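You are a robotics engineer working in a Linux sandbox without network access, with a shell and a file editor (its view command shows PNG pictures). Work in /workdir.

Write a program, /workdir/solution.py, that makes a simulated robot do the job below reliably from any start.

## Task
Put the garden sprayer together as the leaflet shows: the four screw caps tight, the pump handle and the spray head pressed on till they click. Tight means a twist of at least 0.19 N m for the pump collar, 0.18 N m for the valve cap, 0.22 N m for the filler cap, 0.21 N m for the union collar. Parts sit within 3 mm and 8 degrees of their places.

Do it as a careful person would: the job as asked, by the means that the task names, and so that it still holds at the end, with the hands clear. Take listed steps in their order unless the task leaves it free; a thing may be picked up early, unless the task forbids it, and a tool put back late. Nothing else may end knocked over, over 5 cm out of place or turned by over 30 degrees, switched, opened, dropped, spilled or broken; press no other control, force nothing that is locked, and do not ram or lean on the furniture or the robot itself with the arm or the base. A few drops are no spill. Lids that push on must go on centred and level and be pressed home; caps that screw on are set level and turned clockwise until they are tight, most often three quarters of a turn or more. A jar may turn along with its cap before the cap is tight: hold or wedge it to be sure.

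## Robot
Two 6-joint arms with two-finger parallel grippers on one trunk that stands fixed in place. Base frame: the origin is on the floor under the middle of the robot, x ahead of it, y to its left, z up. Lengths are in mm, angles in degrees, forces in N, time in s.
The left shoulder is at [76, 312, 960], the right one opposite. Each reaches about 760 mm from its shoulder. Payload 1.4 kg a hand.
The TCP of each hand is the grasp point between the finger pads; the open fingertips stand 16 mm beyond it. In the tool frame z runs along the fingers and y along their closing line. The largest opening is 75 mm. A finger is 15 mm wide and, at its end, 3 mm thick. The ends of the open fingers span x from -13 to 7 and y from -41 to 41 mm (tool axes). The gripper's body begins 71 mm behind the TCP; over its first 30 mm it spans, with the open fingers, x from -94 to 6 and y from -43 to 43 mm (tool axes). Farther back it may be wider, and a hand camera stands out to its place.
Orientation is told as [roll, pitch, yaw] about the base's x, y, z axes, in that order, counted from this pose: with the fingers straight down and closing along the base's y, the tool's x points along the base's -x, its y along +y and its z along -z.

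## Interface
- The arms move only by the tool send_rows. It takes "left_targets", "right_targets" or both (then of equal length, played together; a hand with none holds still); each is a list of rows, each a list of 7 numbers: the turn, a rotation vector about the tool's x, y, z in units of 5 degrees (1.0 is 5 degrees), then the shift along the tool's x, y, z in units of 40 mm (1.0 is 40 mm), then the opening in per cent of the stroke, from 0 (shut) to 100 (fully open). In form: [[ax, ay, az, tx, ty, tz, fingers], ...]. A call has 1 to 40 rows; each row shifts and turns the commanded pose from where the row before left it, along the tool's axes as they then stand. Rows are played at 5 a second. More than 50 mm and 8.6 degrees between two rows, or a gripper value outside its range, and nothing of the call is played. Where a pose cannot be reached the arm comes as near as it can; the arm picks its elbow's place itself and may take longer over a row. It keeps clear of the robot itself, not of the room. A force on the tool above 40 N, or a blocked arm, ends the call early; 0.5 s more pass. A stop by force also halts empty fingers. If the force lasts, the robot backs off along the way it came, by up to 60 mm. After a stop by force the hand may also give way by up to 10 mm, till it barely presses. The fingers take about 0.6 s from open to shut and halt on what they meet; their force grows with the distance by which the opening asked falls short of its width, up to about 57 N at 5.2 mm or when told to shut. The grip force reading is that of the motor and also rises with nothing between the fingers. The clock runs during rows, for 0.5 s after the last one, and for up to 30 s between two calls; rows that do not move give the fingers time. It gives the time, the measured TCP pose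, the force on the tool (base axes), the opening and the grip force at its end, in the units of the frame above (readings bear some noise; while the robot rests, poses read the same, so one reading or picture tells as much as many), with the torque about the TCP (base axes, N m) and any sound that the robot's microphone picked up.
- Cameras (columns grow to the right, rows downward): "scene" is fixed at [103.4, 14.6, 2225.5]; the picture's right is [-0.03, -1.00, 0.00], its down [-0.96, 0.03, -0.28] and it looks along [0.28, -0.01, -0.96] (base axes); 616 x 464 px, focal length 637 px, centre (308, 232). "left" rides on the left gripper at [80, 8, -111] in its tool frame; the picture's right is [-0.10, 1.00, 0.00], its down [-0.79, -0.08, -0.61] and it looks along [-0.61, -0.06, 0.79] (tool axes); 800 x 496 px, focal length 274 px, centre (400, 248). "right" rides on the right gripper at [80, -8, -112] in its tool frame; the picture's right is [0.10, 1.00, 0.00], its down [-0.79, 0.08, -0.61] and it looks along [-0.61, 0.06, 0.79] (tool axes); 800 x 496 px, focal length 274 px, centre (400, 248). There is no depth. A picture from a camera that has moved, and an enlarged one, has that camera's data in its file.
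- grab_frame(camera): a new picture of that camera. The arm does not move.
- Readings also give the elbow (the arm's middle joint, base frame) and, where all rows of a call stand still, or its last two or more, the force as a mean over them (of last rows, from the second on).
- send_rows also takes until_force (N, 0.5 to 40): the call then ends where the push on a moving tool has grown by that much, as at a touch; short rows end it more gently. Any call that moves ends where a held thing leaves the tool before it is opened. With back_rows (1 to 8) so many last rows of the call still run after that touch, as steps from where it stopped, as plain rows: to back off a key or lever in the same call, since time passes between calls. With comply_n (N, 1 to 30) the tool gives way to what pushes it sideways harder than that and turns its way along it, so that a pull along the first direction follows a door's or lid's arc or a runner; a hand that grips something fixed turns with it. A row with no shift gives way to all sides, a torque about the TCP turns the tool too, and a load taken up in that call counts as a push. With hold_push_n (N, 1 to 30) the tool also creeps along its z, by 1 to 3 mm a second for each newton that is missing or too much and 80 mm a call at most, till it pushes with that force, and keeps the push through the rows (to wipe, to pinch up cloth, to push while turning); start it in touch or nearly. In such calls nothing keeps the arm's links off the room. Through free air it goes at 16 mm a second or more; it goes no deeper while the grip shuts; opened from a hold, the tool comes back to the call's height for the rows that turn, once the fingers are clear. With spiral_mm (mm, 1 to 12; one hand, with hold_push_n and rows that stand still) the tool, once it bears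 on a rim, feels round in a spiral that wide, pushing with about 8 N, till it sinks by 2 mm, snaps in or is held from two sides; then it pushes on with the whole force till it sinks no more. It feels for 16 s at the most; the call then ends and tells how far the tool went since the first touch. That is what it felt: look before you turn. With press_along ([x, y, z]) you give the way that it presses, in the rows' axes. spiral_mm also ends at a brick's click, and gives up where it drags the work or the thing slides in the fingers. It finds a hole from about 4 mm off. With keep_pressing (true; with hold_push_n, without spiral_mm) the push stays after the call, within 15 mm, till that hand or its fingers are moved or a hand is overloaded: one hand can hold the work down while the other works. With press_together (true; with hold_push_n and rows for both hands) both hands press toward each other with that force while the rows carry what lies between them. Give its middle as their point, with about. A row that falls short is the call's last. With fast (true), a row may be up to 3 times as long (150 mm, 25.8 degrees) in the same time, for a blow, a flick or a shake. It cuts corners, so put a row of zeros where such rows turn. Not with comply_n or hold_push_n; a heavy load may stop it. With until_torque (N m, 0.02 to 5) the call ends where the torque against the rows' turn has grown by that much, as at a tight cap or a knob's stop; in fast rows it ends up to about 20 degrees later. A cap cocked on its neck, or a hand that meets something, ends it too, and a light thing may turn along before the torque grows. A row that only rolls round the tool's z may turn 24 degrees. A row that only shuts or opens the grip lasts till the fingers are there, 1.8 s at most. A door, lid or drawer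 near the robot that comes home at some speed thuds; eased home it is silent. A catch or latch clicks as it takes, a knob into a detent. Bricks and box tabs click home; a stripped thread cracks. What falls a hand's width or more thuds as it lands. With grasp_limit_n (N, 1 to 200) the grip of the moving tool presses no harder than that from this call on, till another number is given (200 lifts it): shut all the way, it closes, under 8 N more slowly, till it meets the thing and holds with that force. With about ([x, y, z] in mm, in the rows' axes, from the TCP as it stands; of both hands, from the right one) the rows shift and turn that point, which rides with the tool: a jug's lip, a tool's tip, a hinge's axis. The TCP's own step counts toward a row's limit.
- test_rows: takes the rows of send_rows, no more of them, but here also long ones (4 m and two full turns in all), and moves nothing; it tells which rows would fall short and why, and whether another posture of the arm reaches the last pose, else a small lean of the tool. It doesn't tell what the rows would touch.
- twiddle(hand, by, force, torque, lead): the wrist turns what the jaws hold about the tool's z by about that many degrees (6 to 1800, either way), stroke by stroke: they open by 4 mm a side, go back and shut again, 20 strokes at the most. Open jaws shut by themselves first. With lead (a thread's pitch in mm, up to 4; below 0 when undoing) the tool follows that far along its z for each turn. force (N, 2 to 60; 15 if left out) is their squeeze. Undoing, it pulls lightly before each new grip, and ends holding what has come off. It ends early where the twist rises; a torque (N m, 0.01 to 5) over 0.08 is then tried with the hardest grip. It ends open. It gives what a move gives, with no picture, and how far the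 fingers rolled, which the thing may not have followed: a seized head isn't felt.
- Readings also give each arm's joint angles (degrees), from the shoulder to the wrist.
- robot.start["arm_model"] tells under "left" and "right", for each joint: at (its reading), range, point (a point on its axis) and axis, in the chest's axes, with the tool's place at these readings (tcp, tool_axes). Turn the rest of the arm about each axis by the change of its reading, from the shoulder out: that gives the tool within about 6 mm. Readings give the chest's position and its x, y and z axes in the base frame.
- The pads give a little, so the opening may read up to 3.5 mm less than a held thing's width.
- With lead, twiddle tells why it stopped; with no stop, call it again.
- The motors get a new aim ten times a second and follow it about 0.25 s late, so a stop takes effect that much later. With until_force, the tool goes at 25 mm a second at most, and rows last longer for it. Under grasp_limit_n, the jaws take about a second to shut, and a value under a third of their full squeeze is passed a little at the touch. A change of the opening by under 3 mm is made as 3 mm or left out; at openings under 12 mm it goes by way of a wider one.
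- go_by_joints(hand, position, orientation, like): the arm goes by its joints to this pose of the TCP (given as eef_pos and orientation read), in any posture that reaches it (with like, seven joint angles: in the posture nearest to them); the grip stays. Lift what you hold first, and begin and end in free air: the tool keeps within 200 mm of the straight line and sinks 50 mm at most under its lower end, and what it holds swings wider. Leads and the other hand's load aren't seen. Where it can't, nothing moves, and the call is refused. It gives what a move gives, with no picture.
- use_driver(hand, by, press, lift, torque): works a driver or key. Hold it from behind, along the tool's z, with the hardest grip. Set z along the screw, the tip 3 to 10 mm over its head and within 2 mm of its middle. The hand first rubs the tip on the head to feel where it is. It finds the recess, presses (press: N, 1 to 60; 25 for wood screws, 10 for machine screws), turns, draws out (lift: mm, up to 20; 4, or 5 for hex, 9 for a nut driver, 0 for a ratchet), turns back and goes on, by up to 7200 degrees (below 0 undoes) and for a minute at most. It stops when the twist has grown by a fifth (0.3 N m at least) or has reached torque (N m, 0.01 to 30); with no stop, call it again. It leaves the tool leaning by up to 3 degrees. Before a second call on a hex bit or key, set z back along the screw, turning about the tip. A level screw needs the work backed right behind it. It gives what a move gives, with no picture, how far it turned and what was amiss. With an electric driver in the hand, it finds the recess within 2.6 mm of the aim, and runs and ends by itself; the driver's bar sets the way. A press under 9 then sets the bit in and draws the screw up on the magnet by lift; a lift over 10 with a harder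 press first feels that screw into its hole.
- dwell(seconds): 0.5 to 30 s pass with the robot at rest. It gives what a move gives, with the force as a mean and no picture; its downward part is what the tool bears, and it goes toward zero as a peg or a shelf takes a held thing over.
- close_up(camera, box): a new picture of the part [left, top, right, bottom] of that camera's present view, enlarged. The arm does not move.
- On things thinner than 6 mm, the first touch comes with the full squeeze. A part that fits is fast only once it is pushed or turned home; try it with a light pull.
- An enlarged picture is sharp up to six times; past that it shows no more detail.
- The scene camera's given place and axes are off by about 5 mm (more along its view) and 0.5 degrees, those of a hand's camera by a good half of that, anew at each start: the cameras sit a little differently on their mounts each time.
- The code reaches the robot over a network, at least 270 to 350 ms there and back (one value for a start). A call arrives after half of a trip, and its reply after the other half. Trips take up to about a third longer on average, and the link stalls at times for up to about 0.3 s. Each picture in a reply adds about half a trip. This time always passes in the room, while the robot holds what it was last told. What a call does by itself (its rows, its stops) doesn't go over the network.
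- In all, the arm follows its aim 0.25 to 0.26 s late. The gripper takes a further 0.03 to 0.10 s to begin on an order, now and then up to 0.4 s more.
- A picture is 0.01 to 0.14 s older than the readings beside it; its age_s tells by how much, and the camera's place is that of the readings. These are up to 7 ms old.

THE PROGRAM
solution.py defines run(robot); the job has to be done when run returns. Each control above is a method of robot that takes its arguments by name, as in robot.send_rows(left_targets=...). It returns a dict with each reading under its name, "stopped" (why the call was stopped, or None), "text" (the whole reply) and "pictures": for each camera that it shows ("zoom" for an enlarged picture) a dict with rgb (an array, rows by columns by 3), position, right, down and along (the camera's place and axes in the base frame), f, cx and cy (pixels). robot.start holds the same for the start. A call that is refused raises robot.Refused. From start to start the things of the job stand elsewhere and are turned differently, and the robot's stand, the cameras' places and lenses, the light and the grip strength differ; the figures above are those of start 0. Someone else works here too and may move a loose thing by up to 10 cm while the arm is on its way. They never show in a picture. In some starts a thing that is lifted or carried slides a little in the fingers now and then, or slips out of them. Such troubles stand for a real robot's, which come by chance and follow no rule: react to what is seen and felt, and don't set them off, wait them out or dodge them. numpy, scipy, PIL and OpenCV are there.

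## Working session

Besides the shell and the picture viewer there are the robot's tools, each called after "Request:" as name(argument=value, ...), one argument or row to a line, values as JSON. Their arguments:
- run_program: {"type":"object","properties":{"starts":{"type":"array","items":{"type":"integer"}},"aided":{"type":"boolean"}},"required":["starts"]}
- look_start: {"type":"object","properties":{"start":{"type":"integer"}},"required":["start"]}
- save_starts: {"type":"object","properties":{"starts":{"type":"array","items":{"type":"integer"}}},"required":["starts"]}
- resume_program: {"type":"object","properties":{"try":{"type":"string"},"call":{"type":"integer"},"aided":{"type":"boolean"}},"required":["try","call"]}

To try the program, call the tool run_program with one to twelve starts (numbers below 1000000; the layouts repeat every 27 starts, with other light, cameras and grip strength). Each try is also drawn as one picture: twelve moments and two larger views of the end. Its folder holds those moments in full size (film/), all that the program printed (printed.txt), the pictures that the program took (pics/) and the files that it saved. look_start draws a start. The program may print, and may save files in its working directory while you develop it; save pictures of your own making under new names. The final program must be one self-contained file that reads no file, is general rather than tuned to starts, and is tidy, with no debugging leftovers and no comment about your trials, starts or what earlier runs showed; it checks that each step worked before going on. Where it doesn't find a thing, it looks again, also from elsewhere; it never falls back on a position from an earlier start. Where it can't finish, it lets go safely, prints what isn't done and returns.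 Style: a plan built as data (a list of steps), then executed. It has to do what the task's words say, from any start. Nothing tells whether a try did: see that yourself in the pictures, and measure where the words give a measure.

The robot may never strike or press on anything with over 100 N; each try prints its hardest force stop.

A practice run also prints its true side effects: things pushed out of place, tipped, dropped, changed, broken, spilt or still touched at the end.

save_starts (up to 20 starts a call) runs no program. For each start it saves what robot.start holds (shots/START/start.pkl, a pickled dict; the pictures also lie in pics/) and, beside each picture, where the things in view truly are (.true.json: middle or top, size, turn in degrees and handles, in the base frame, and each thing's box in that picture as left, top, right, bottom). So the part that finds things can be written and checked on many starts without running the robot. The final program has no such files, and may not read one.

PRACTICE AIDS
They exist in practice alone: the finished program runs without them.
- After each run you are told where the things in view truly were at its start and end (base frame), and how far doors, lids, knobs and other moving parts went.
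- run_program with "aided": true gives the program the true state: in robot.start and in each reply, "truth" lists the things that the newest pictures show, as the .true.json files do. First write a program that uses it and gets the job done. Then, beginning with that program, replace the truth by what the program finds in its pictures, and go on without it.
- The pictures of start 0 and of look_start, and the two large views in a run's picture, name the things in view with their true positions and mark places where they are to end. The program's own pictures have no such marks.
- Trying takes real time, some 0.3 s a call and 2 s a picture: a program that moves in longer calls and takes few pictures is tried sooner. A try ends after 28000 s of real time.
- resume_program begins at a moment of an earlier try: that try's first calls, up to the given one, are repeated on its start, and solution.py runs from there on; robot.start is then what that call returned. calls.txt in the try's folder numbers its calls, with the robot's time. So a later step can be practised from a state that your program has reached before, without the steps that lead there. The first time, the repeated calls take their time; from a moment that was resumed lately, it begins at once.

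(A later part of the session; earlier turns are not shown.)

```bash
cd /workdir && sed -n 1120,1620p solution.py
```

```text
        return self.postures(tool[None])[0][0]

    def trail(self, origin):
        """Lets the links follow the motors from where they were."""
        self.angles = np.clip(origin, self.motors - self.PLAY, self.motors + self.PLAY)
        if self.load:
            self.load.pose = self.tool @ self.in_hand

    def locate(self, camera):
        """Takes the camera's pose as seen, for the moves near the present posture."""
        self.nudge = camera @ inv(self.calibration.camera(self.angles))
        if self.load:
            self.load.pose = self.tool @ self.in_hand

    def take(self, part, grasp):
        """Takes note of a part that the fingers have shut on, and so have centred or squashed."""
        self.load, self.grasp, self.in_hand, part.state = part, grasp, inv(self.tool) @ part.pose, "held"
        self.in_hand[1, 3] -= apply(self.in_hand, grasp.point)[1]
        opening = min(self.opening, 0.5 * grasp.width) if part.soft else self.opening
        self.least_opening = opening - min(0.5 * opening, 8.0)
        if part.soft:
            line = self.in_hand[1, :3]
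            part.solids[0].place = pose(rotation=np.eye(3) - (1 - (opening + 0.5) / grasp.width) * np.outer(line, line))

    def unload(self):
        self.load.solids[0].place = np.eye(4)
        self.load.lose()
        self.load = None

    def hold(self, place):
        """Takes the load's pose as seen."""
        self.load.pose, self.in_hand = place, inv(self.tool) @ place

    def link_balls(self, angles):
        """Balls that fill the links, for an array of postures."""
        joints = self.chain.frames(angles + self.calibration.values[:6])[0]
        joints = apply(self.calibration.stand(), joints)
        balls = [np.concatenate([joints[:, link] + share * (joints[:, link + 1] - joints[:, link]),
                                 np.full((len(joints), 1), radius)], 1)
                 for link, shares, radius in ((1, (0.3, 0.55, 0.8), 55), (2, np.linspace(0, 1, 7), 46), (3, (0.5,), 42))
                 for share in shares]
        return np.stack(balls, 1)

    def balls(self, angles, opening, doubt=0.0):
        """Balls that fill the hand and the links, for an array of postures."""
        hand, tools = hand_balls(opening), self.tools(angles)
        hand[:, 3] += doubt * np.clip(-hand[:, 2], 0, 100)
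        centres = hand[:, :3] @ np.swapaxes(tools[:, :3, :3], 1, 2) + tools[:, None, :3, 3]
        hands = np.concatenate([centres, np.broadcast_to(hand[:, 3:], centres.shape[:2] + (1,))], 2)
        return np.concatenate([hands, self.link_balls(angles)], 1)

    def blinds(self, angles=None, opening=None):
        """The hand and the links, as things that hide others."""
        angles = self.angles if angles is None else angles
        links = self.link_balls(angles[None])[0, :, :3]
        tubes = [Lathe([(0, -35), (38, -35), (38, length + 35), (0, length + 35)], axis_pose(a, b - a))
                 for a, b in ((links[0], links[3]), (links[3], links[9]), (links[9], links[10]))
                 for length in [np.linalg.norm(b - a)]]
        solids = hand_solids(self.opening if opening is None else opening)
        return [Thing("hand", solids, self.tools(angles), crisp=False), Thing("links", tubes, crisp=False)]

    # ---- moving

    def bands(self, angles):
        return self.BANDS + self.BANDS_PER_LEAN * max(angles[1], 0)

    def aims(self, postures, openings):
        """Aims that take the joints through the postures, with the fingers' openings.

        Also tells in which sense each joint moves last, and from where.
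        """
        aims, widths, now, sense, origin = [self.aim], [], self.angles, np.zeros(6), self.angles
        for wanted, opening in zip(postures, openings):
            aim = aims[-1]
            if wanted is not None:
                moved = np.abs(wanted - now) > 0.02 + 0.15 * self.BANDS
                origin = np.where(moved & (np.sign(wanted - now) != sense), now, origin)
                sense, now = np.where(moved, np.sign(wanted - now), sense), np.where(moved, wanted, now)
                aim = now + self.lag + (self.bands(now) + self.PLAY) * sense
            distance, turn = gap(*self.chain.tool(np.array([aims[-1], aim])))
            count = 1 + int(max(distance / 42, turn / 7.5))
            aims += list(np.linspace(aims[-1], aim, count + 1)[1:])
            widths += [opening] * count
        return np.array(aims), widths, sense, origin

    def play(self, postures, openings=None, touching=False, **options):
        """Moves through the postures; None holds still. Tells why it was stopped, if it was."""
        openings = [self.asked] * len(postures) if openings is None else openings
        aims, widths, sense, origin = self.aims(postures, openings)
        tools = self.chain.tool(aims)
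        steps = np.linalg.inv(tools[:-1]) @ tools[1:]
        rows = np.column_stack([np.degrees(rotvec(steps[:, :3, :3])) / 5, steps[:, :3, 3] / 40,
                                100 * np.clip(np.array(widths) / STROKE, 0, 1)]).round(7)
        before = self.told
        for first in range(0, len(rows), 40):
            reply = self.robot.send_rows(**{self.side + "_targets": rows[first:first + 40].tolist()}, **options)
            self.read(reply)
            if self.load and ("snap" in self.sound or "click" in self.sound):
                self.load.clicked = True
            halted = reply["stopped"] or ("out of reach" in reply["text"] and "out of reach")
            if halted:
                if self.load:
                    self.read(self.robot.dwell(seconds=1.0))
                break
        self.trail(origin)
        self.aim, self.asked = aims[-1], widths[-1]
        if halted:
            self.aim, self.adrift = self.motors + self.lag, True
        elif not touching and sense.any():
            self.learn_lag(sense, gap(before, self.told)[0])
        if self.load and self.opening < self.least_opening:
            name = self.load.name
            self.unload()
            raise Trouble(f"the {name} has slipped out of the fingers")
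        return halted

    def learn_lag(self, sense, distance):
        """Each move ends with some scatter, so the lag is averaged over those at one place.

        A stop resets the robot's commanded pose; the next free move shows where that lies.
        """
        behind, bands = self.aim - self.motors - self.lag, self.bands(self.motors)
        surplus = behind - np.where(sense, bands * sense, np.clip(behind, -bands, bands))
        if self.adrift or np.abs(surplus).max() > 1.5:
            self.aim, self.adrift = self.aim - surplus, True
            return
        self.unsure += 0.03 + (distance / 60) ** 2 + 4 * (np.abs(surplus).max() > 0.8)
        gain = self.unsure / (self.unsure + 1)
        self.lag, self.unsure = np.clip(self.lag + gain * surplus, -1.2, 1.2), gain

    def resync(self):
        """If the robot's commanded pose isn't known for sure, sets it anew to where the arm is."""
        if not self.adrift:
            return
        turn = Rotation.from_matrix(self.told[:3, :3] @ TOOL_DOWN).as_euler("xyz", degrees=True)
        aim = self.motors
        try:
            self.read(self.robot.go_by_joints(hand=self.side, position=self.told[:3, 3].tolist(),
                                              orientation=turn.tolist(), like=self.joint_readings))
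        except self.robot.Refused as refusal:
            return
        self.aim, self.lag, self.unsure, self.adrift = aim, np.zeros(6), 9.0, False

    def retrace(self, postures):
        """Goes back a little along the postures that it has come by."""
        passed = postures[:np.argmin(np.abs(np.array(postures) - self.angles).max(1))]
        self.resync()
        self.play(passed[::-2][:5] + [None])

    def line(self, tool, pace, start=None):
        """Postures along the straight line to a tool pose, pace mm apart at the most."""
        start = self.tool if start is None else start
        distance, turn = gap(start, tool)
        count = 1 + int(max(distance / pace, turn / min(6.0, pace / 2)))
        postures, slack = self.postures([blend(start, tool, (i + 1) / count) for i in range(count)])
        if slack.min() < -0.5:
            raise Trouble(f"the {self.side} arm can't reach that far")
        return list(postures)

    def slide(self, tool, pace=10.0, **options):
        return self.play(self.line(tool, pace) + [None], **options)

    def approach(self, tool, run_up, point=None, within=0.8, tries=4):
        """Comes to a pose by a run-up, again and again till a point of it is near enough.

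        The joints' friction is then alike each time, and the same when the move goes on.
        """
        point = tool[:3, 3] if point is None else point
        for _ in range(tries):
            start = shifted(tool, run_up)
            self.play(self.line(start, 7.0) + self.line(tool, 3.5, start) + [None])
            miss = apply(self.tool @ inv(tool), point) - point
            if np.linalg.norm(miss * [1, 1, 0.5]) < within:
                return

    def upright_at(self, spot, height):
        """The tool pose that puts the held part upright over a spot, with its foot at a height."""
        foot = self.load.pose[:3, 3]
        return shifted(turned(self.tool, swing(self.load.axis, UP), foot), [*spot[:2], height] - foot)

    def hover(self, spot, height):
        self.approach(self.upright_at(spot, height), 9 * UP, spot + UP * height, 0.7)

    def wiggle(self, tool, radius):
        """Moves round a pose in a spiral, and back to it."""
        turns = np.linspace(0, 4 * np.pi, 25)
        radii = radius * np.interp(turns, [0, 2 * np.pi, 3.6 * np.pi, 4 * np.pi], [0.3, 0.8, 1, 0])
        tools = [shifted(tool, [r * np.cos(a), r * np.sin(a), 0]) for r, a in zip(radii, turns)]
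        self.play(list(self.postures(tools)[0]) + [None], touching=True)

    def swing_round(self, start, spot, first, last, pitch=0.0):
        """Postures that turn the tool clockwise round a spot, from one angle to another."""
        angles = np.linspace(first, last, 2 + int(abs(last - first) / 6))
        return list(self.postures([shifted(turned(start, -np.radians(a) * UP, spot), -UP * pitch * a / 360)
                                   for a in angles[1:]])[0])

    def twist(self, spot):
        """The torque, in N m, that the hand meets against a clockwise turn round a spot."""
        return self.moment[2] + np.cross(self.tool[:3, 3] - spot, self.force)[2] / 1000

    def levers(self, point):
        """The joints' torques for each unit of force at a point of the hand, and of torque."""
        points, axes, told = self.chain.frames(self.motors)
        return np.hstack([np.cross(axes, apply(told @ inv(self.tool), point) - points) / 1000, axes])

    def torques(self):
        return self.levers(self.tool[:3, 3]) @ [*self.force, *self.moment]

    def press(self, most, lowest):
        """Pushes the held part down ever harder, till it clicks or is at the lowest height, and eases off."""
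        start, steer, part = self.tool, np.zeros(6), self.load
        for force in np.arange(2, most + 1):
            if self.bear(start, steer, force, 0.3):
                return
            if part.clicked or part.pose[2, 3] < lowest or np.abs(self.aim - self.motors).max() > self.MOST_GIVE:
                break
        for force in min(force, self.force[2]) * np.array([0.65, 0.35, 0.1, 0]):
            if self.bear(start, steer, max(force, 0), 0.0):
                return

    def bear(self, start, steer, force, sink):
        """Loads the joints for a force straight down, and steers against lean and sideways push."""
        tool = pose([*start[:2, 3] + steer[:2], min(self.tool[2, 3], start[2, 3]) - sink], rot(steer[3:]) @ start[:3, :3])
        torques = force * self.levers(self.load.pose[:3, 3])[:, 2]
        halted = self.play([self.posture(tool) - (self.GIVE + self.FLEX) * torques, None], touching=True)
        strained = self.motors + self.lag - self.GIVE * self.torques()
        if np.abs(self.aim - strained).max() > 12:
            self.aim, self.adrift, halted = strained, True, "the robot has set its commanded pose anew"
        self.angles = self.motors + self.FLEX * self.torques()
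        self.load.pose = self.tool @ self.in_hand
        steer[:2] += 0.15 * (self.force[:2] - np.clip(self.force[:2], -1.5, 1.5))
        steer[3:] += 0.4 * twist_between(self.tool, start)[3:]
        return halted or np.linalg.norm((self.tool - start)[:2, 3]) > 8

    def grip(self, opening, **options):
        return self.play([None] * 2, [opening] * 2, **options)

    # ---- looking

    def picture(self, frame):
        """A picture that is taken with the arm at rest."""
        for _ in range(4):
            reply = self.robot.close_up(camera=self.side, box=frame) if frame else self.robot.grab_frame(camera=self.side)
            picture = reply["pictures"]["zoom" if frame else self.side]
            if gap(camera_pose(picture), self.told @ self.calibration.given_mount)[0] < 2.4:
                break
            self.read(self.robot.dwell(seconds=0.5))
            self.trail(self.angles)
        return picture

    def frame(self, point, field):
        whole = View(self.first_picture, self.camera)
        middle, depth = whole.project(point)
        size = whole.size * np.clip(field * whole.f / depth / whole.size[1], 1 / 6, 1)
        corner = np.clip(middle - size / 2, 0, whole.size - size)
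        return [int(v) for v in (*corner, *(corner + size))]

    def look(self, point=None, field=None, others=()):
        """A view: the whole picture, or one that shows field mm (its height) round a point."""
        picture = self.picture(None if point is None else self.frame(point, field))
        view = View(picture, self.camera, self.blinds() + list(others), self.side)
        for blind in view.blinds:
            eye = apply(inv(blind.pose), view.eye[None])
            blind.solids = [solid for solid in blind.solids if solid.distance(eye)[0] > 15]
        return view


# --------------------------------------------------------------------------------------
# The workcell: both arms at the bench, the room that they have, and what they see
# --------------------------------------------------------------------------------------


def search(views, things, ways, members, others=(), count=4000):
    """Finds things from far off. The members (the views, or the things) move in the given ways."""
    random = np.random.default_rng(0)
    cameras_move = views[0] in members
    edges = [[Edges(view, thing, list(things) + list(others), 14 if cameras_move else 9)
              for thing in things if thing.crisp] for view in views]
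    edges = [(view, group) for view, group in zip(views, edges) if sum(map(len, group))]
    centre = members[0].pose[:3, 3]
    guesses = random.normal(size=(count, ways.shape[1])) * 1.1
    for blur, keep, jitter in ((7, 60, 0.25), (3.5, 20, 0.1), (2, 2, 0)):
        moves = moves_of((-1 if cameras_move else 1) * guesses @ ways.T, centre)
        scores = sum(likeness(view, group, moves, blur) / len(edges) for view, group in edges)
        best = guesses[np.argsort(0.002 * np.sum(guesses ** 2, 1) - scores)[:keep]]
        guesses = np.vstack([best] + [best + jitter * random.normal(size=best.shape) * random.random((keep, 1))
                                      for _ in range(1500 // keep)])
    move = moves_of(best[:1] @ ways.T, centre)[0]
    for member in members:
        member.pose = move @ member.pose


def settle_part(views, part, ways, others):
    """Fits a part from where it is expected and, if it may be far off, from where a search puts it."""
    moves = ways[:3] + np.cross(ways[3:].T, apply(part.pose, part.skin[::20])[:, None]).transpose(0, 2, 1)
    reach = 2.5 * np.linalg.norm(moves, ord=2, axis=(1, 2)).max()
    starts, found = [part.pose], []
    if reach > 4:
        search(views, [part], ways, [part], others, 3000)
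        starts.append(part.pose)
    for part.pose in starts:
        fit = Fit(views, [part], [([part], ways * min(1.0, 4 / reach))], (min(reach, 3.5), 1.5), others)
        found.append((fit.support()[0] - 0.02 * len(found), part.pose))
    part.pose = max(found, key=lambda each: each[0])[1]


def find_bench(robot):
    """Where the tank stands in the base frame, from the scene camera."""
    picture = robot.start["pictures"]["scene"]
    for _ in range(3):
        best = 0.0, None
        for x, y in ((x, y) for y in (-70, 60, -200, 190) for x in (540, 440, 640)):
            things = make_bench()
            view = View(picture, shifted(camera_pose(picture), [-x, -y, 0]))
            search([view], things, twists(view.eye, [40, 50, 0], 0), [view])
            fit = Fit([view], things, [([view], twists(view.eye, 10, 0.5))], (12, 6), step=4)
            best = max(best, (fit.support()[0], view), key=lambda found: found[0])
            if best[0] > 0.7:
                break
        if best[0] > 0.35:
            centre = np.array([0, 0, TANK_TOP])
            return (apply(camera_pose(picture) @ inv(best[1].pose), centre) - centre) * [1, 1, 0]
        picture = robot.grab_frame(camera="scene")["pictures"]["scene"]
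    raise Trouble("the sprayer's bench isn't in sight")


class Cell:
    APART = 30.0

    def __init__(self, robot):
        origin = find_bench(robot)
        self.bench = make_bench()
        self.parts = {name: Part(name) for name in OUTLINES}
        self.arms = [Arm(robot, side, origin) for side in ("left", "right")]
        self.mast = make_mast(origin)
        self.surroundings = make_surroundings(origin, [arm.chain.base for arm in self.arms])
        self.unseen = Thing("unseen", [block((-260, 200), (-480, 480), (TABLE, 905))], crisp=False)
        self.random, self.wary, self.knocks = np.random.default_rng(1), True, 0

    def other(self, arm):
        return self.arms[arm is self.arms[0]]

    def things(self, *without):
        return self.bench + [p for p in self.parts.values() if p.state != "lost" and p not in without]

    # ---- room to move

    def clearance(self, arm, postures, opening=None, load=None, without=(), alone=False, enough=25.0, doubt=0.0):
        """The room that an arm has in each of the postures, with a load (part, pose in the hand)."""
        postures = np.atleast_2d(postures)
        balls = arm.balls(postures, arm.opening if opening is None else opening, doubt)
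        if load:
            skin = apply(load[1], load[0].skin[::1 + len(load[0].skin) // 150])
            tools = arm.tools(postures)
            skin = skin @ np.swapaxes(tools[:, :3, :3], 1, 2) + tools[:, None, :3, 3]
            balls = np.concatenate([np.pad(skin, ((0, 0), (0, 0), (0, 1))), balls], 1)
            without = (*without, load[0])
        centres, radii = balls[..., :3].reshape(-1, 3), balls[..., 3].ravel()
        room = radii + enough
        for thing in self.things(*without) + [self.mast] + [self.unseen] * self.wary:
            room = np.minimum(room, thing.distance(centres, radii + enough))
        hand = np.tile(np.arange(balls.shape[1]) < balls.shape[1] - 11, len(balls))
        room[hand] = np.minimum(room[hand], self.surroundings.distance(centres[hand], radii[hand] + enough))
        room = room - radii
        if not alone:
            other = self.other(arm)
            theirs = other.balls(other.angles[None], other.opening)[0]
            near = np.nonzero(cdist(centres, theirs[-60:, :3]).min(1) < 190)[0]
            apart = (cdist(centres[near], theirs[:, :3]) - theirs[:, 3]).min(1) - radii[near]
            room[near] = np.minimum(room[near], apart - self.APART)
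        return room.reshape(len(postures), -1).min(1)

    def between(self, arm, a, b, pace):
        """Postures from a to b along a straight line of the joints, pace mm apart at the most."""
        tools = arm.chain.tool(np.linspace(a, b, 9))
        length = sum(max(distance, 3 * turn) for distance, turn in map(gap, tools, tools[1:]))
        return np.linspace(a, b, 2 + int(length / pace))[1:]

    def route(self, arm, goal, margin):
        """Corners of a way through free air to a posture, or None."""
        load = (arm.load, arm.in_hand) if arm.load else None
        ends = np.array([arm.angles, goal])
        at_ends = self.clearance(arm, ends, load=load, enough=margin + 1)

        def free(a, b):
            way = self.between(arm, a, b, 12.0)
            away = np.abs(way[:, None] - ends).max(2)
            needed = np.minimum(margin, np.min(at_ends - 1 + 0.8 * away, axis=1))
            return all((self.clearance(arm, way[i::3], load=load, enough=margin + 1) >= needed[i::3]).all()
                       for i in range(min(3, len(way))))

        if free(*ends):
            return [goal]
        trees = [[[ends[0]]], [[goal]]]
        low, high = arm.chain.limits[:, 0] + 6, arm.chain.limits[:, 1] - 6
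        low[0], high[0], low[2] = -90, 90, 12
        for attempt in range(400):
            grown, facing = trees[attempt % 2], trees[1 - attempt % 2]
            stem = grown[self.random.integers(len(grown))] if attempt > 20 else grown[0]
            shift = self.random.normal(size=3) * 40 + UP * self.random.uniform(0, 120)
            tip = arm.posture(shifted(arm.tools(stem[-1]), shift))
            tip += self.random.random() * (ends[1 - attempt % 2] - tip) * 0.4 * (attempt % 4 > 1)
            tip = np.clip(tip + self.random.normal(size=6) * min(attempt, 60) / 4, low, high)
            if not free(stem[-1], tip):
                continue
            grown.append(stem + [tip])
            for branch in sorted(facing, key=lambda way: np.abs(way[-1] - tip).max())[:2]:
                if free(tip, branch[-1]):
                    corners = (grown[-1] + branch[::-1])[::-1 if attempt % 2 else 1]
                    for i in range(len(corners) - 2, 0, -1):
                        if free(corners[i - 1], corners[i + 1]):
                            del corners[i]
                    return corners[1:]
        return None

    def travel(self, arm, tool, margin=15.0, opening=None):
        """Moves an arm through free air to a pose. The fingers narrow to the opening first, or widen to it last."""
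        arm.nudge = np.eye(4)
        if opening is not None and opening < arm.opening - 3:
            arm.grip(opening)
        for _ in range(3):
            arm.resync()
            corners = self.route(arm, arm.posture(tool), margin)
            if corners is None:
                raise Trouble(f"the {arm.side} arm has no free way")
            postures = []
            for a, b in zip([arm.angles] + corners, corners):
                count = len(self.between(arm, a, b, 18.0 if arm.load else 26.0)) + 1
                shares = (1 - np.cos(np.linspace(0, np.pi, count + 1)[1:])) / 2
                postures += list(a + shares[:, None] * (b - a)) + [b]
            openings = [arm.asked] * (len(postures) - 1) + [arm.asked if opening is None else opening] * 2
            stopped = arm.play(postures + [None], openings)
            if not stopped and gap(arm.tool, tool)[0] < 10:
                return
            if stopped or gap(arm.tool, tool)[0] > 16:
                arm.retrace(postures)
            if "force on the tool" in str(stopped):
                self.knocks += 1
                break
        raise Trouble(f"the {arm.side} arm doesn't get where it should")

    def park(self, arm):
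        """Takes an arm out of the way, to above its own base."""
        home = np.array([15.0 if arm.side == "left" else -15.0, -5, 100, 60, 0, 0])
        if np.abs(arm.angles - home).max() > 10:
            self.travel(arm, arm.tools(home))

    # ---- seeing

    def viewpoint(self, arm, target, cost, room=25.0, keep_off=None, sights=None, raised=0.42):
        """A tool pose from which the arm's camera sees the target, with the least cost.

        The cost is a function of the directions of sight, the distances and the postures.
        """
        count, random = 3000, self.random
        bearing, dip = random.uniform(-np.pi, np.pi, count), np.radians(random.uniform(5, 85, count))
        sight = np.column_stack([np.cos(dip) * np.cos(bearing), np.cos(dip) * np.sin(bearing), -np.sin(dip)])
        side = np.column_stack([-np.sin(bearing), np.cos(bearing), 0 * dip])
        cameras = np.stack([side, np.cross(sight, side), sight], -1)
        cameras = (cameras @ rot(np.outer(random.uniform(-0.9, 0.9, count), UP))
                   @ rot(np.column_stack([random.uniform(-0.12, 0.12, count) - raised, random.uniform(-0.3, 0.3, count), 0 * dip])))
        distance = random.uniform(220, 400, count)
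        tools = np.tile(np.eye(4), (count, 1, 1))
        tools[:, :3, :3], tools[:, :3, 3] = cameras, target - sight * distance[:, None]
        tools = tools @ inv(arm.mount)
        postures, slack = arm.postures(tools)
        costs = cost(sight, distance, postures) + np.abs(postures - arm.angles).max(1) / 300
        sights = np.array([target]) if sights is None else sights
        hiding = self.things() + self.other(arm).blinds() if keep_off is None else keep_off[1]
        best = 0.0, None
        for batch in np.array_split([i for i in np.argsort(costs) if slack[i] > 8][:400], 20):
            if not len(batch):
                break
            for i in batch[self.clearance(arm, postures[batch], alone=keep_off is not None, enough=room + 1) > room]:
                if keep_off and self.nearest(arm, postures[i], keep_off[0]) < room + self.APART:
                    continue
                eye = (tools[i] @ arm.mount)[:3, 3]
                near = sights + (12 if keep_off is None else 2) * unit(eye - sights)
                seen = 1 - np.any([thing.hides(eye, near) for thing in hiding], axis=0).mean()
                best = max(best, (seen - costs[i] / 4 + 100, tools[i]), key=lambda found: found[0])
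                if best[0] >= 101 - costs[i] / 4:
                    return best[1]
        if best[1] is None:
            raise Trouble(f"the {arm.side} arm has no place to look from")
        return best[1]

    def nearest(self, arm, posture, balls):
        mine = arm.balls(posture[None], arm.opening)[0]
        return (cdist(mine[:, :3], balls[:, :3]) - balls[:, 3] - mine[:, 3:]).min()

    def landmarks(self):
        return self.bench + [p for p in self.parts.values() if p.state == "fitted" and p.known]

    def fit(self, views, freedoms, reaches, sought=()):
        """Fits to the landmarks, which have some play, and to the sought things."""
        marks = [thing for thing in self.landmarks() if thing not in sought]
        poses = [thing.pose for thing in marks]
        plays = [([t for t in self.bench if t.name not in ("tank", "necks")], twists(UP * BOARD, [0.7, 0.7, 0], [0, 0, 0.3]))]
        plays += [([part], part.play()) for part in marks[len(self.bench):]]
        shown = marks + list(sought)
        fit = Fit(views, shown, freedoms + plays, reaches, [t for t in self.things() if t not in shown])
```

```bash
cd /workdir && sed -n 1620,2100p solution.py
```

```text
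        fit = Fit(views, shown, freedoms + plays, reaches, [t for t in self.things() if t not in shown])
        for thing, before in zip(marks, poses):
            thing.pose = before
        return fit

    def orient(self, arm):
        """Finds where an arm is by a whole picture, if that shows enough of the bench."""
        view = arm.look(others=self.other(arm).blinds())
        ways, expected = arm.calibration.doubt(arm.angles), view.pose
        fit = self.fit([view], [([view], ways)], (8, 3, 1.5))
        if fit.support()[0] < 0.55 and fit.support()[1] > 60:
            view.pose = expected
            ways = np.hstack([ways, twists(view.eye, 5, 0.7)])
            search([view], self.bench, ways, [view])
            fit = self.fit([view], [([view], arm.calibration.doubt(arm.angles) * 2)], (6, 3, 1.5))
        if fit.support()[0] < 0.45 and fit.support()[1] > 200:
            fit = self.find_moved_bench(arm, view) or fit
        if fit.support()[0] > 0.45:
            arm.calibration.learn(arm.angles, view.pose, fit.knowledge(view))
            arm.locate(view.pose)

    def find_moved_bench(self, arm, view):
        """Looks in a view for the board having slid on the table. Tells the fit if it has."""
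        expected = view.pose = arm.calibration.camera(arm.angles)
        slides, ways = twists(0 * UP, [40, 40, 0], [0, 0, 6]), arm.calibration.doubt(arm.angles)
        search([view], self.bench, slides, [view], count=12000)
        self.fit([view], [([view], np.hstack([slides / 8, ways]))], (8, 4))
        fit = self.fit([view], [([view], ways * 2)], (3, 1.5))
        move = expected @ inv(view.pose)
        move = pose(move[:3, 3] * [1, 1, 0], rot(rotvec(move[:3, :3]) * UP))
        if fit.support()[0] < 0.6 or fit.support()[1] < 200:
            return None
        if np.linalg.norm(move[:3, 3]) > 10:
            print("The board has moved.")
            for each in self.arms:
                each.calibration.follow(move)
                each.locate(each.calibration.camera(each.angles))
            beside = [part for part in self.parts.values() if apply(part.pose, part.skin)[:, 2].min() < BOARD - 5]
            for thing in [self.mast, self.surroundings] + beside:
                thing.pose = inv(move) @ thing.pose
        return fit

    def observe(self, shots, sought):
        """Takes pictures and finds the cameras in them, then each sought part, then all at once.

        A shot is an arm, a point and the field round it; a sought part comes with its ways.
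        """
        arms = [arm for arm, _, _ in shots]
        views = [arm.look(point, field, self.other(arm).blinds()) for arm, point, field in shots]
        cameras = [([view] + [arm.load] * bool(arm.load), twists(view.eye, 0.7, 0.15)) for arm, view in zip(arms, views)]
        self.fit(views, cameras, (2.5, 1.2))
        for part, ways in sought:
            settle_part(views, part, ways, self.things(part))
        fit = self.fit(views, cameras + [([part], ways) for part, ways in sought], (1.2, 0.8), [p for p, _ in sought])
        for arm, view in zip(arms, views):
            place = arm.load and arm.load.pose
            arm.locate(view.pose)
            if arm.load:
                arm.hold(place)
        return fit

    def calibrate(self, arm):
        """Finds the camera on the hand by the fingers, and the arm at the bench by a few views."""
        middle, seen, views = np.array([20.0, 0, 830]), [], []
        for attempt in range(9):
            def cost(sight, distance, postures):
                novelty = sum(np.exp(-np.sum((postures - old)[:, 3:] ** 2, 1) / 2500) for old in seen)
                return novelty + np.abs(sight[:, 2] + 0.75) + np.abs(distance - 330) / 300 + np.maximum(0.4 - sight[:, 0], 0)
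            room = 25 if seen else 45
            self.travel(arm, self.viewpoint(arm, middle, cost, room), room - 5, STROKE)
            if not arm.calibration.mount_sights:
                self.find_fingers(arm)
            view = arm.look(middle, 420, self.other(arm).blinds())
            ways = arm.calibration.doubt(arm.angles)
            search([view], self.bench, ways, [view])
            Fit([view], self.bench, [([view], ways / 2)], (8, 4))
            fit = Fit([view], self.bench, [([view], ways)], (2, 1.2))
            if fit.support()[0] > 0.5:
                arm.calibration.learn(arm.angles, view.pose, fit.knowledge(view))
                seen.append(arm.angles)
                views.append(view)
            if len(seen) >= 3 and arm.calibration.mount_sights:
                return views
        raise Trouble(f"the {arm.side} hand's camera doesn't find the bench")

    def scan(self, arm, target, field, earlier):
        """A view of a place on the bench, from elsewhere than the earlier views."""
        def cost(sight, distance, postures):
            sameness = sum(np.exp(12 * (sight @ unit(target - view.eye) - 1)) for view in earlier)
            return sameness / 1.5 + np.abs(sight[:, 2] + 0.82) + np.abs(distance - 290) / 300
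        self.travel(arm, self.viewpoint(arm, target, cost, raised=0.25), opening=STROKE)
        self.orient(arm)
        return arm.look(target, field, self.other(arm).blinds())

    def find_fingers(self, arm):
        view = arm.look(apply(arm.tool, [0, 0, -15]), 110)
        view.blinds, fingers = [], finger_outline(arm.opening)
        for shift in [np.zeros(3), *(4 * self.random.normal(size=(20, 3)))]:
            view.pose = shifted(arm.calibration.given_mount, shift)
            fit = Fit([view], [fingers], [([view], twists(view.eye, 3.0, 0.3))], (7, 3, 1.5, 0.8), step=3)
            if fit.support()[0] > 0.85:
                knowledge, scatter = fit.knowledge(view), np.array([0.7] * 3 + [0.005] * 3) ** 2
                arm.calibration.learn_mount(view.pose, np.linalg.solve(np.eye(6) + knowledge * scatter, knowledge))
                arm.mount = view.pose
                return


# --------------------------------------------------------------------------------------
# Finding the loose parts
# --------------------------------------------------------------------------------------

# Middle and spread of each colour, as the logarithms of red to green, blue to green and
# brightness, counted from those of the board.
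TINTS = {
    "blue": ((-0.63, 1.0, -0.8), (0.35, 0.4, 9)), "green": ((-0.98, -0.4, -0.8), (0.35, 0.4, 9)),
    "red": ((1.2, 0.13, -0.7), (0.45, 0.2, 9)), "orange": ((0.6, -0.33, 0), (0.24, 0.28, 9)),
    "yellow": ((0.03, -0.8, 0), (0.15, 0.32, 0.7)), "brass": ((0.2, -0.75, -0.6), (0.22, 0.33, 1.0)),
    "black": ((-0.16, 0.28, -1.8), (0.2, 0.18, 0.75)), "white": ((-0.15, 0.2, 0.55), (0.12, 0.14, 0.6)),
    "grey": ((-0.13, 0.21, -0.35), (0.12, 0.12, 0.5)), "steel": ((-0.13, 0.2, -0.3), (0.16, 0.18, 1.1)),
}


def shades(colours):
    logs = np.log(colours + 8)
    return np.stack([logs[..., 0] - logs[..., 1], logs[..., 2] - logs[..., 1], logs.mean(-1)], -1)


def tinted(shade, colour):
    middle, spread = TINTS[colour]
    return np.minimum(1.5 * np.exp(-0.5 * np.sum(((shade - middle) / spread) ** 2, -1)), 1).astype(np.float32)


def oddness(shade, usual):
    return 1 - np.exp(-0.5 * np.sum(((shade - usual) / (0.12, 0.12, 0.35)) ** 2, -1))


def glitter(view):
    """How far each pixel lies among edges of all directions, as on bright wire."""
    corners = cv2.cornerMinEigenVal(np.log(view.smooth(0.8).mean(2) + 25), 9)
    return corners / (corners + 0.004)


def named(things, name):
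    return next(thing for thing in things if thing.name == name)


class Ground:
    """The bench's top as a grid of cells, and the board's shade as each camera saw it last."""

    PITCH = 3.0

    def __init__(self, bench):
        xs, ys = np.arange(-243, 240, self.PITCH), np.arange(-480, 481, self.PITCH)
        self.shape, self.shades = (len(xs), len(ys)), {}
        self.points = np.stack(np.meshgrid(xs, ys, [TABLE], indexing="ij"), -1).reshape(-1, 3)
        for level in (BOARD, 771.0, 779.5, 785.0, TANK_TOP - 0.5):
            below = self.points * [1, 1, 0] + UP * (level - 0.5)
            self.points[np.any([thing.distance(below, 1.0) < 0 for thing in bench], axis=0), 2] = level
        above = self.points + 4 * UP
        self.open = np.all([thing.distance(above, 3.0) > 2 for thing in bench], axis=0)

    def blur(self, values, sigma):
        grid = np.asarray(values, np.float32).reshape(*self.shape, -1)
        return cv2.GaussianBlur(grid, (0, 0), sigma / self.PITCH).reshape(np.shape(values))

    def match(self, signs, part):
        """How well the signs round each cell fill a resting part's footprint, of any heading, and end there."""
        reach = int((part.size + 15) / self.PITCH)
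        distances = self.PITCH * np.hypot(*np.mgrid[-reach:reach + 1, -reach:reach + 1])
        grid, matches = signs.reshape(self.shape).astype(np.float32), []
        for rest in part.rests:
            radii = np.linalg.norm((part.skin[::3] - part.middle) @ rest[:2].T, axis=1)
            inside = np.exp(-0.5 * ((distances[..., None] - radii) / 2.5) ** 2).sum(-1) / np.maximum(distances, 4)
            around = np.abs(distances - radii.max() - 11) < 4
            matches.append(cv2.filter2D(grid, -1, inside / inside.sum() - 0.4 * around / around.sum()))
        return np.max(matches, axis=0).ravel()

    def levels(self, points):
        cells = np.clip(np.rint((points - self.points[0])[..., :2] / self.PITCH).astype(int), 0, np.subtract(self.shape, 1))
        return self.points[:, 2].reshape(self.shape)[cells[..., 0], cells[..., 1]]

    def near(self, spot, radius):
        return np.linalg.norm(self.points[:, :2] - spot[:2], axis=1) < radius

    def under(self, part, margin):
        """The cells on which a part lies."""
        cells = self.near(part.centre, part.size + margin)
        cells[cells] = cdist(self.points[cells, :2], apply(part.pose, part.skin)[:, :2]).min(1) < margin
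        return cells


class Survey:
    """What some views show of the ground, and the parts that lie on it."""

    def __init__(self, ground, things):
        self.ground, self.things, self.views, self.boards = ground, things, [], []
        self.cover = np.zeros(len(ground.points))
        self.tints = {colour: np.zeros(len(ground.points)) for colour in TINTS}

    def add(self, view):
        ground = self.ground
        points = ground.points + 4 * UP
        seen = ground.open & view.sees(points, self.things)
        pixels = view.project(points)[0]
        shade = shades(sample(view.smooth(0.8), pixels))
        board = seen & (ground.points[:, 2] == BOARD)
        if board.sum() > 300:
            ground.shades[view.camera] = np.median(shade[board], 0)
        elif view.camera not in ground.shades:
            return
        self.boards.append(ground.shades[view.camera])
        shade -= self.boards[-1]
        odd = np.zeros(len(points))
        for level in np.unique(ground.points[seen, 2]):
            cells = seen & (ground.points[:, 2] == level)
            usual = np.median(shade[cells], 0)
            for sigma in (60, 25):
                alike = cells * (1 - oddness(shade, usual))
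                usual = ground.blur(shade * alike[:, None], sigma) / (ground.blur(alike, sigma)[:, None] + 1e-6)
            odd += cells * oddness(shade, usual)
        sight = view.eye - points
        weight = seen * np.minimum(view.f / np.linalg.norm(sight, axis=1) / 1.3, 1) * np.minimum(unit(sight)[:, 2] / 0.6, 1)
        self.cover += weight
        for colour, total in self.tints.items():
            cue = sample(glitter(view), view.project(points + 4 * UP)[0]) if colour == "steel" else odd
            total += weight * cue * tinted(shade, colour)
        view.forget()
        self.views.append(view)

    def spots(self, part, taken, count):
        """The places that look most like the part's colour and shape."""
        signs = self.tints[COLOURS[part.name]] / (self.cover + 0.3) * ~taken
        left, spots = self.ground.match(signs, part) * self.ground.open, []
        least = max(0.25 * left.max(), 0.015)
        while len(spots) < count and left.max() > least:
            spot = self.ground.points[np.argmax(left)].copy()
            for _ in range(3):
                cells = self.ground.near(spot, part.size + 5)
                spot[:2] = np.average(self.ground.points[cells, :2], 0, signs[cells] ** 2 + 1e-9)
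            left[self.ground.near(self.ground.points[np.argmax(left)], 1.2 * part.size + 8)] = 0
            spots.append(spot)
        return spots

    def closely(self, part, point):
        """Whether two of the views are close ones of a part at a point."""
        return sum(view.shows(view.project(point)[0]) and view.f / np.linalg.norm(view.eye - point)
                   > 0.7 * view.size[1] / (3 * part.size + 70) for view in self.views) > 1

    def views_of(self, part, spot, middle):
        """The sharpest views of a spot, cut round a middle; they heed the edges beside the part's colour."""
        around = spot + np.array([[0, 0, 10], [8, 0, 8], [-8, 0, 8], [0, 8, 8], [0, -8, 8], [0, 0, 20]])
        worth = [view.sees(around, self.things).mean() * view.f / np.linalg.norm(view.eye - spot) for view in self.views]
        views, colour = [], COLOURS[part.name]
        for i in [i for i in np.argsort(worth)[::-1][:4] if worth[i] > 0.5]:
            view = self.views[i].cut(middle, 1.7 * part.size + 25)
            shade = shades(view.smooth(0.8))
            view.tint = tinted(shade - self.boards[i], colour)
            if colour == "steel":
                view.tint = cv2.blur(view.tint, (7, 7)) * glitter(view) ** 2
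            elif colour in ("white", "grey"):
                usual = cv2.medianBlur(cv2.resize(view.rgb, (48, 48), interpolation=cv2.INTER_AREA), 21)
                usual = shades(cv2.resize(usual, tuple(view.size)).astype(np.float32))
                view.tint *= np.sqrt(oddness(shade, usual))
            view.tint = cv2.blur(cv2.morphologyEx(view.tint, cv2.MORPH_CLOSE, np.ones((5, 5))), (3, 3))
            view.heed = 0.15 + cv2.blur(cv2.dilate(view.tint, np.ones((9, 9))), (5, 5))
            views.append(view)
        return views

    def lying(self, part, spot, rest, uneven):
        """Turns and middles with which a part lies near a spot, in about one of its ways of resting."""
        random, count = np.random.default_rng(0), 2500
        lean = uneven * 0.3 * random.normal(size=(count, 3)) * [1, 1, 0] * (random.random((count, 1)) < 0.7)
        turns = rot(lean) @ rot(np.outer(random.uniform(0, 2 * np.pi, count), UP)) @ rest
        middles = spot + (3 + part.size / 4) * random.normal(size=(count, 3)) * [1, 1, 0]
        middles[:, 2] = (random.choice(self.ground.points[self.ground.near(spot, part.size), 2], count)
                         - (turns[:, 2] @ (part.outposts - part.middle).T).min(1))
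        return turns, middles

    def leaning(self, part, spot):
        """Turns and middles with which a part stands on the ground near a spot and leans on something higher."""
        random, count = np.random.default_rng(0), 60000
        turns = Rotation.from_quat(random.normal(size=(count, 4))).as_matrix()
        middles = (spot + (5 + part.size / 2) * random.normal(size=(count, 3))) * [1, 1, 0]
        placed = (part.outposts - part.middle) @ np.swapaxes(turns, 1, 2) + middles[:, None]
        levels = self.ground.levels(placed)
        depths = levels - placed[..., 2]
        middles[:, 2] = depths.max(1)
        feet = depths[np.arange(count), placed[..., 2].argmin(1)] > middles[:, 2] - 6
        propped = np.ptp(levels, axis=1) > 1
        kept = np.argsort(~(feet & propped), kind="stable")[:8000]
        return turns[kept], middles[kept]

    def standing_out(self, part, view, spot):
        """Where a view has a part's colour in a patch no wider than the part, and not on the leaflet."""
        pixels = np.stack(np.meshgrid(*(np.arange(0, size, 4) for size in view.size)), -1)
        leaflet = named(self.things, "leaflet").hides(view.eye, view.eye + 900 * view.rays(pixels.reshape(-1, 2)))
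        leaflet = cv2.dilate(leaflet.reshape(pixels.shape[:2]).astype(np.float32), np.ones((3, 3)))
        tint = view.tint * (1 - 0.8 * cv2.resize(leaflet, tuple(view.size)))
        return tint + 0.3 - 0.8 * cv2.GaussianBlur(tint, (0, 0), part.radius * view.f / np.linalg.norm(view.eye - spot))

    def filling(self, part, views, tints, turns, middles, uneven):
        """Poses near the given ones in which the part lies best within the views' tints."""
        random, points = np.random.default_rng(1), part.outposts - part.middle
        for keep, jitter in ((120, 1.0), (40, 0.5), (40, 0.0)):
            placed = points @ np.swapaxes(turns, 1, 2) + middles[:, None]
            scores = sum(np.mean(np.where(view.shows(pixels), sample(tint, pixels), 0.4), 1)
                         for view, tint in zip(views, tints) for pixels in [view.project(placed)[0]])
            best = np.argsort(-scores)[:keep]
            if jitter:
                best, noise = np.repeat(best, 1600 // keep), jitter * random.normal(size=(2, 1600 // keep * keep, 3))
                turns = rot(noise[0] * [0.07 * uneven, 0.07 * uneven, 0.1]) @ turns[best]
                middles = middles[best] + noise[1] * [2, 2, 1.5 * uneven]
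        return [(scores[i] / len(views), pose(middles[i] - turns[i] @ part.middle, turns[i])) for i in best]

    def guesses(self, part, spot, views, uneven):
        """The likeliest poses, unlike each other, in which the part can rest near a spot."""
        def unlike(found, count, apart):
            kept, used = [], 2 if part.round else slice(3)
            for score, place in sorted(found, key=lambda f: -f[0]):
                if all(np.linalg.norm(place[:3, used] - other[:3, used]) > apart for _, other in kept):
                    kept.append((score, place))
            return kept[:count]

        span = np.arange(-2, 3) * 1.5
        shifts = np.array([pose([x, y, z]) for x in span for y in span for z in span[1:4]])
        found, tints = [], [view.tint for view in views]
        families = [(tints, *self.lying(part, spot, rest, uneven)) for rest in part.rests]
        if uneven:
            families.append(([self.standing_out(part, view, spot) for view in views], *self.leaning(part, spot)))
        for family in families:
            for filled, place in unlike(self.filling(part, views, *family, uneven), 4, 0.2):
                lying = part.round and abs(place[2, 2]) < 0.6
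                for part.pose in [place] + ([turned(place, np.pi * UP, apply(place, part.middle))] if lying else []):
                    edges = [Edges(view, part, (), 5, 60) for view in views]
                    scores = sum(likeness(e.view, [e], shifts, 2.5) for e in edges if len(e)) + np.zeros(len(shifts))
                    found.append((filled + 2 * scores.max() / len(views), shifts[np.argmax(scores)] @ part.pose))
        return [place for _, place in unlike(found, 5, 0.3)]

    def judge(self, part, place, views, rough):
        """Fits a part from a pose near its own, and weighs what the views show of it."""
        part.pose, eyes = place, [view.pose for view in views]
        Fit(views, [part], [([part], twists(part.centre, 2, 6 if rough else 3))], (4, 2), self.things, 5)
        cameras = [([view], twists(view.eye, 0.4, 0.05)) for view in views]
        fit = Fit(views, [part], [([part], twists(part.centre, 1.5, 2))] + cameras, (1.5,), self.things, 5)
        skin, colours = apply(part.pose, part.outposts), [np.zeros(1)]
        for view, before in zip(views, eyes):
            colours.append(sample(view.tint, view.project(skin)[0])[view.sees(skin, self.things)])
            view.pose = before
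        colour = max(float(np.concatenate(colours).mean()), 0.4 * (part.pale and part.near_home()))
        evidence = sum(np.sum((g.hits - part.crispness + 0.1) * g.telling * g.depth / g.view.f) for g in fit.groups)
        sharp = [unit(part.centre - view.eye) for view in views if fit.support(view=view)[1] > 15
                 and part.size * view.f / np.linalg.norm(part.centre - view.eye) > 21]
        parallax = max((angle_between(a, b) for a in sharp for b in sharp), default=0)
        return Finding(part, part.pose, evidence * colour ** 2, fit.support()[0] - part.crispness, colour, parallax)

    def either_way(self, part, place, views, rough):
        """The finding for a pose or, as a cap looks much the same end for end, for the reversed one."""
        finding = self.judge(part, place, views, rough)
        if finding.surplus < -0.1 or part.reversible or not part.round:
            return finding
        return max(finding, self.judge(part, part.reversed(finding.pose), views, True), key=lambda found: found.evidence)

    def black_cap(self, part, place):
        """The filler cap's ends look alike in outline, so its pose is put right by other signs.

        Where it stands, its open end shows by a bore that is darker than the rim. Where it lies
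        along its last axis, it hasn't turned end for end.
        """
        upright = place[2, 2] > 0
        if abs(place[2, 2]) < 0.7:
            return part.reversed(place) if part.placed and part.axis @ place[:3, 2] < -0.7 else place
        turns = np.arange(36) * np.pi / 18
        ring = np.column_stack([np.cos(turns), np.sin(turns), 0 * turns])
        rim, bore = (apply(place, radius * ring + UP * part.height * upright) for radius in (19.6, 15.5))
        contrasts = []
        for view in self.views_of(part, rim.mean(0) - 8 * UP, rim.mean(0)):
            light = [np.log(sample(view.smooth(1.0), view.project(points)[0]).mean(1) + 10) for points in (rim, bore)]
            contrasts += list((light[0] - light[1])[view.sees(rim + UP, self.things)])
        return part.reversed(place) if contrasts and (np.median(contrasts) > 0.25) == upright else place

    def findings(self, part, expected, spots):
        """What speaks for the part being in the expected poses or, failing that, at the spots."""
        findings = []
        for place in expected:
            middle, top = apply(place, part.middle), apply(place, part.outposts)[:, 2].max()
            views = self.views_of(part, np.array([*middle[:2], top - 8]), middle)
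            findings += [self.either_way(part, place, views, True)] if views else []
        for spot in spots:
            if any(finding.sure for finding in findings):
                break
            views = self.views_of(part, spot, spot + UP * part.size / 2)
            uneven = np.ptp(self.ground.points[self.ground.near(spot, part.size + 4), 2]) > 1
            for place in self.guesses(part, spot, views, uneven) if views else ():
                findings.append(self.either_way(part, place, views, uneven))
        return findings


class Finding(namedtuple("Finding", "part pose evidence surplus colour parallax")):
    """A pose that a part may have. The surplus is the share of its outline seen beyond what is needed."""

    @property
    def likely(self):
        least_colour = np.interp(self.surplus, [0.2, 0.4], [0.33, 0.18])
        return self.surplus > 0.06 and self.colour > least_colour and self.evidence > 0

    @property
    def fair(self):
        return self.likely and self.parallax > 12

    @property
    def sure(self):
        return self.surplus > 0.26 and self.colour > 0.45 and self.parallax > 20


class Finder:
    """Looks for the lost parts with the hands' cameras."""

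    def __init__(self, cell):
        self.cell, self.ground = cell, Ground(cell.bench)

    def lost(self):
        return [part for part in self.cell.parts.values() if part.state == "lost"]

    def search(self, wanted, views=()):
        """While parts are missing, the arms keep well above the bench."""
        before = {part: part.centre for part in wanted if part.placed}
        for arm in self.cell.arms:
            self.cell.park(arm)
        self.cell.wary = True
        try:
            self.look_for(wanted, views)
        finally:
            self.cell.wary = False
        for part, centre in before.items():
            part.trusted = np.linalg.norm(part.centre - centre) < 3

    def expected(self, part):
        """Where a part was last, where it may have been put, and where it may hang over its neck."""
        places = [part.pose] * part.placed + [pose(STANDS[name]) for name in STANDS if name == part.name]
        if part.placed and part.near_home():
            upright = rot(swing(part.axis, UP)) @ part.pose[:3, :3]
            places += [pose([*part.home[:2, 3], height], upright) for height in (part.home[2, 3], part.catch_height)]
        return places

    def look_for(self, wanted, views):
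        """Looks first where the wanted parts were last, then round there, then all over the bench."""
        cell, ground = self.cell, self.ground
        survey, inspected = Survey(ground, cell.things()), []
        for view in views:
            survey.add(view)
        last = {part: self.expected(part) for part in self.lost()}
        for part in (part for part in wanted if part.placed):
            spot = ground.points[np.argmin(np.linalg.norm((ground.points - part.centre)[:, :2], axis=1))]
            self.inspect(survey, part, apply(part.home, UP * part.height) if part.near_home() else spot + UP * min(part.size / 2, 15))
            inspected.append((part, spot))
        self.conclude(survey, last, 0, inspected)
        x, y, _ = ground.points.T
        bench = (x < 185) & (np.abs(y) < 410)
        around = np.any([ground.near(part.centre, 135) if part.placed else bench for part in wanted], axis=0)
        for region, cover in ((around, 1.3), (bench, 1.3), (ground.open, 2.6)):
            if all(part.state != "lost" for part in wanted):
                return
            self.sweep(survey, region * np.maximum(cover - survey.cover, 0), cover)
            self.conclude(survey, last, 3, inspected)
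            for part in wanted * 3:
                spots = survey.spots(part, self.taken(inspected, part), 1) if part.state == "lost" else []
                for spot in spots:
                    self.inspect(survey, part, spot + UP * min(part.size / 2, 15))
                    inspected.append((part, spot))
                    self.conclude(survey, last, 0, inspected)

    def conclude(self, survey, last, count, inspected):
        """Accepts what has been found. A part that has strayed, and is only likely somewhere, gets a closer look there."""
        for finding in self.accept(survey, last, count, inspected):
            part = finding.part
            if part.placed and part.state == "lost" and len(last[part]) < 6:
                last[part].append(finding.pose)
                self.inspect(survey, part, apply(finding.pose, part.middle))
                self.accept(survey, last, 0, inspected)

    def scan(self, survey, target, field, earlier, across=False):
```

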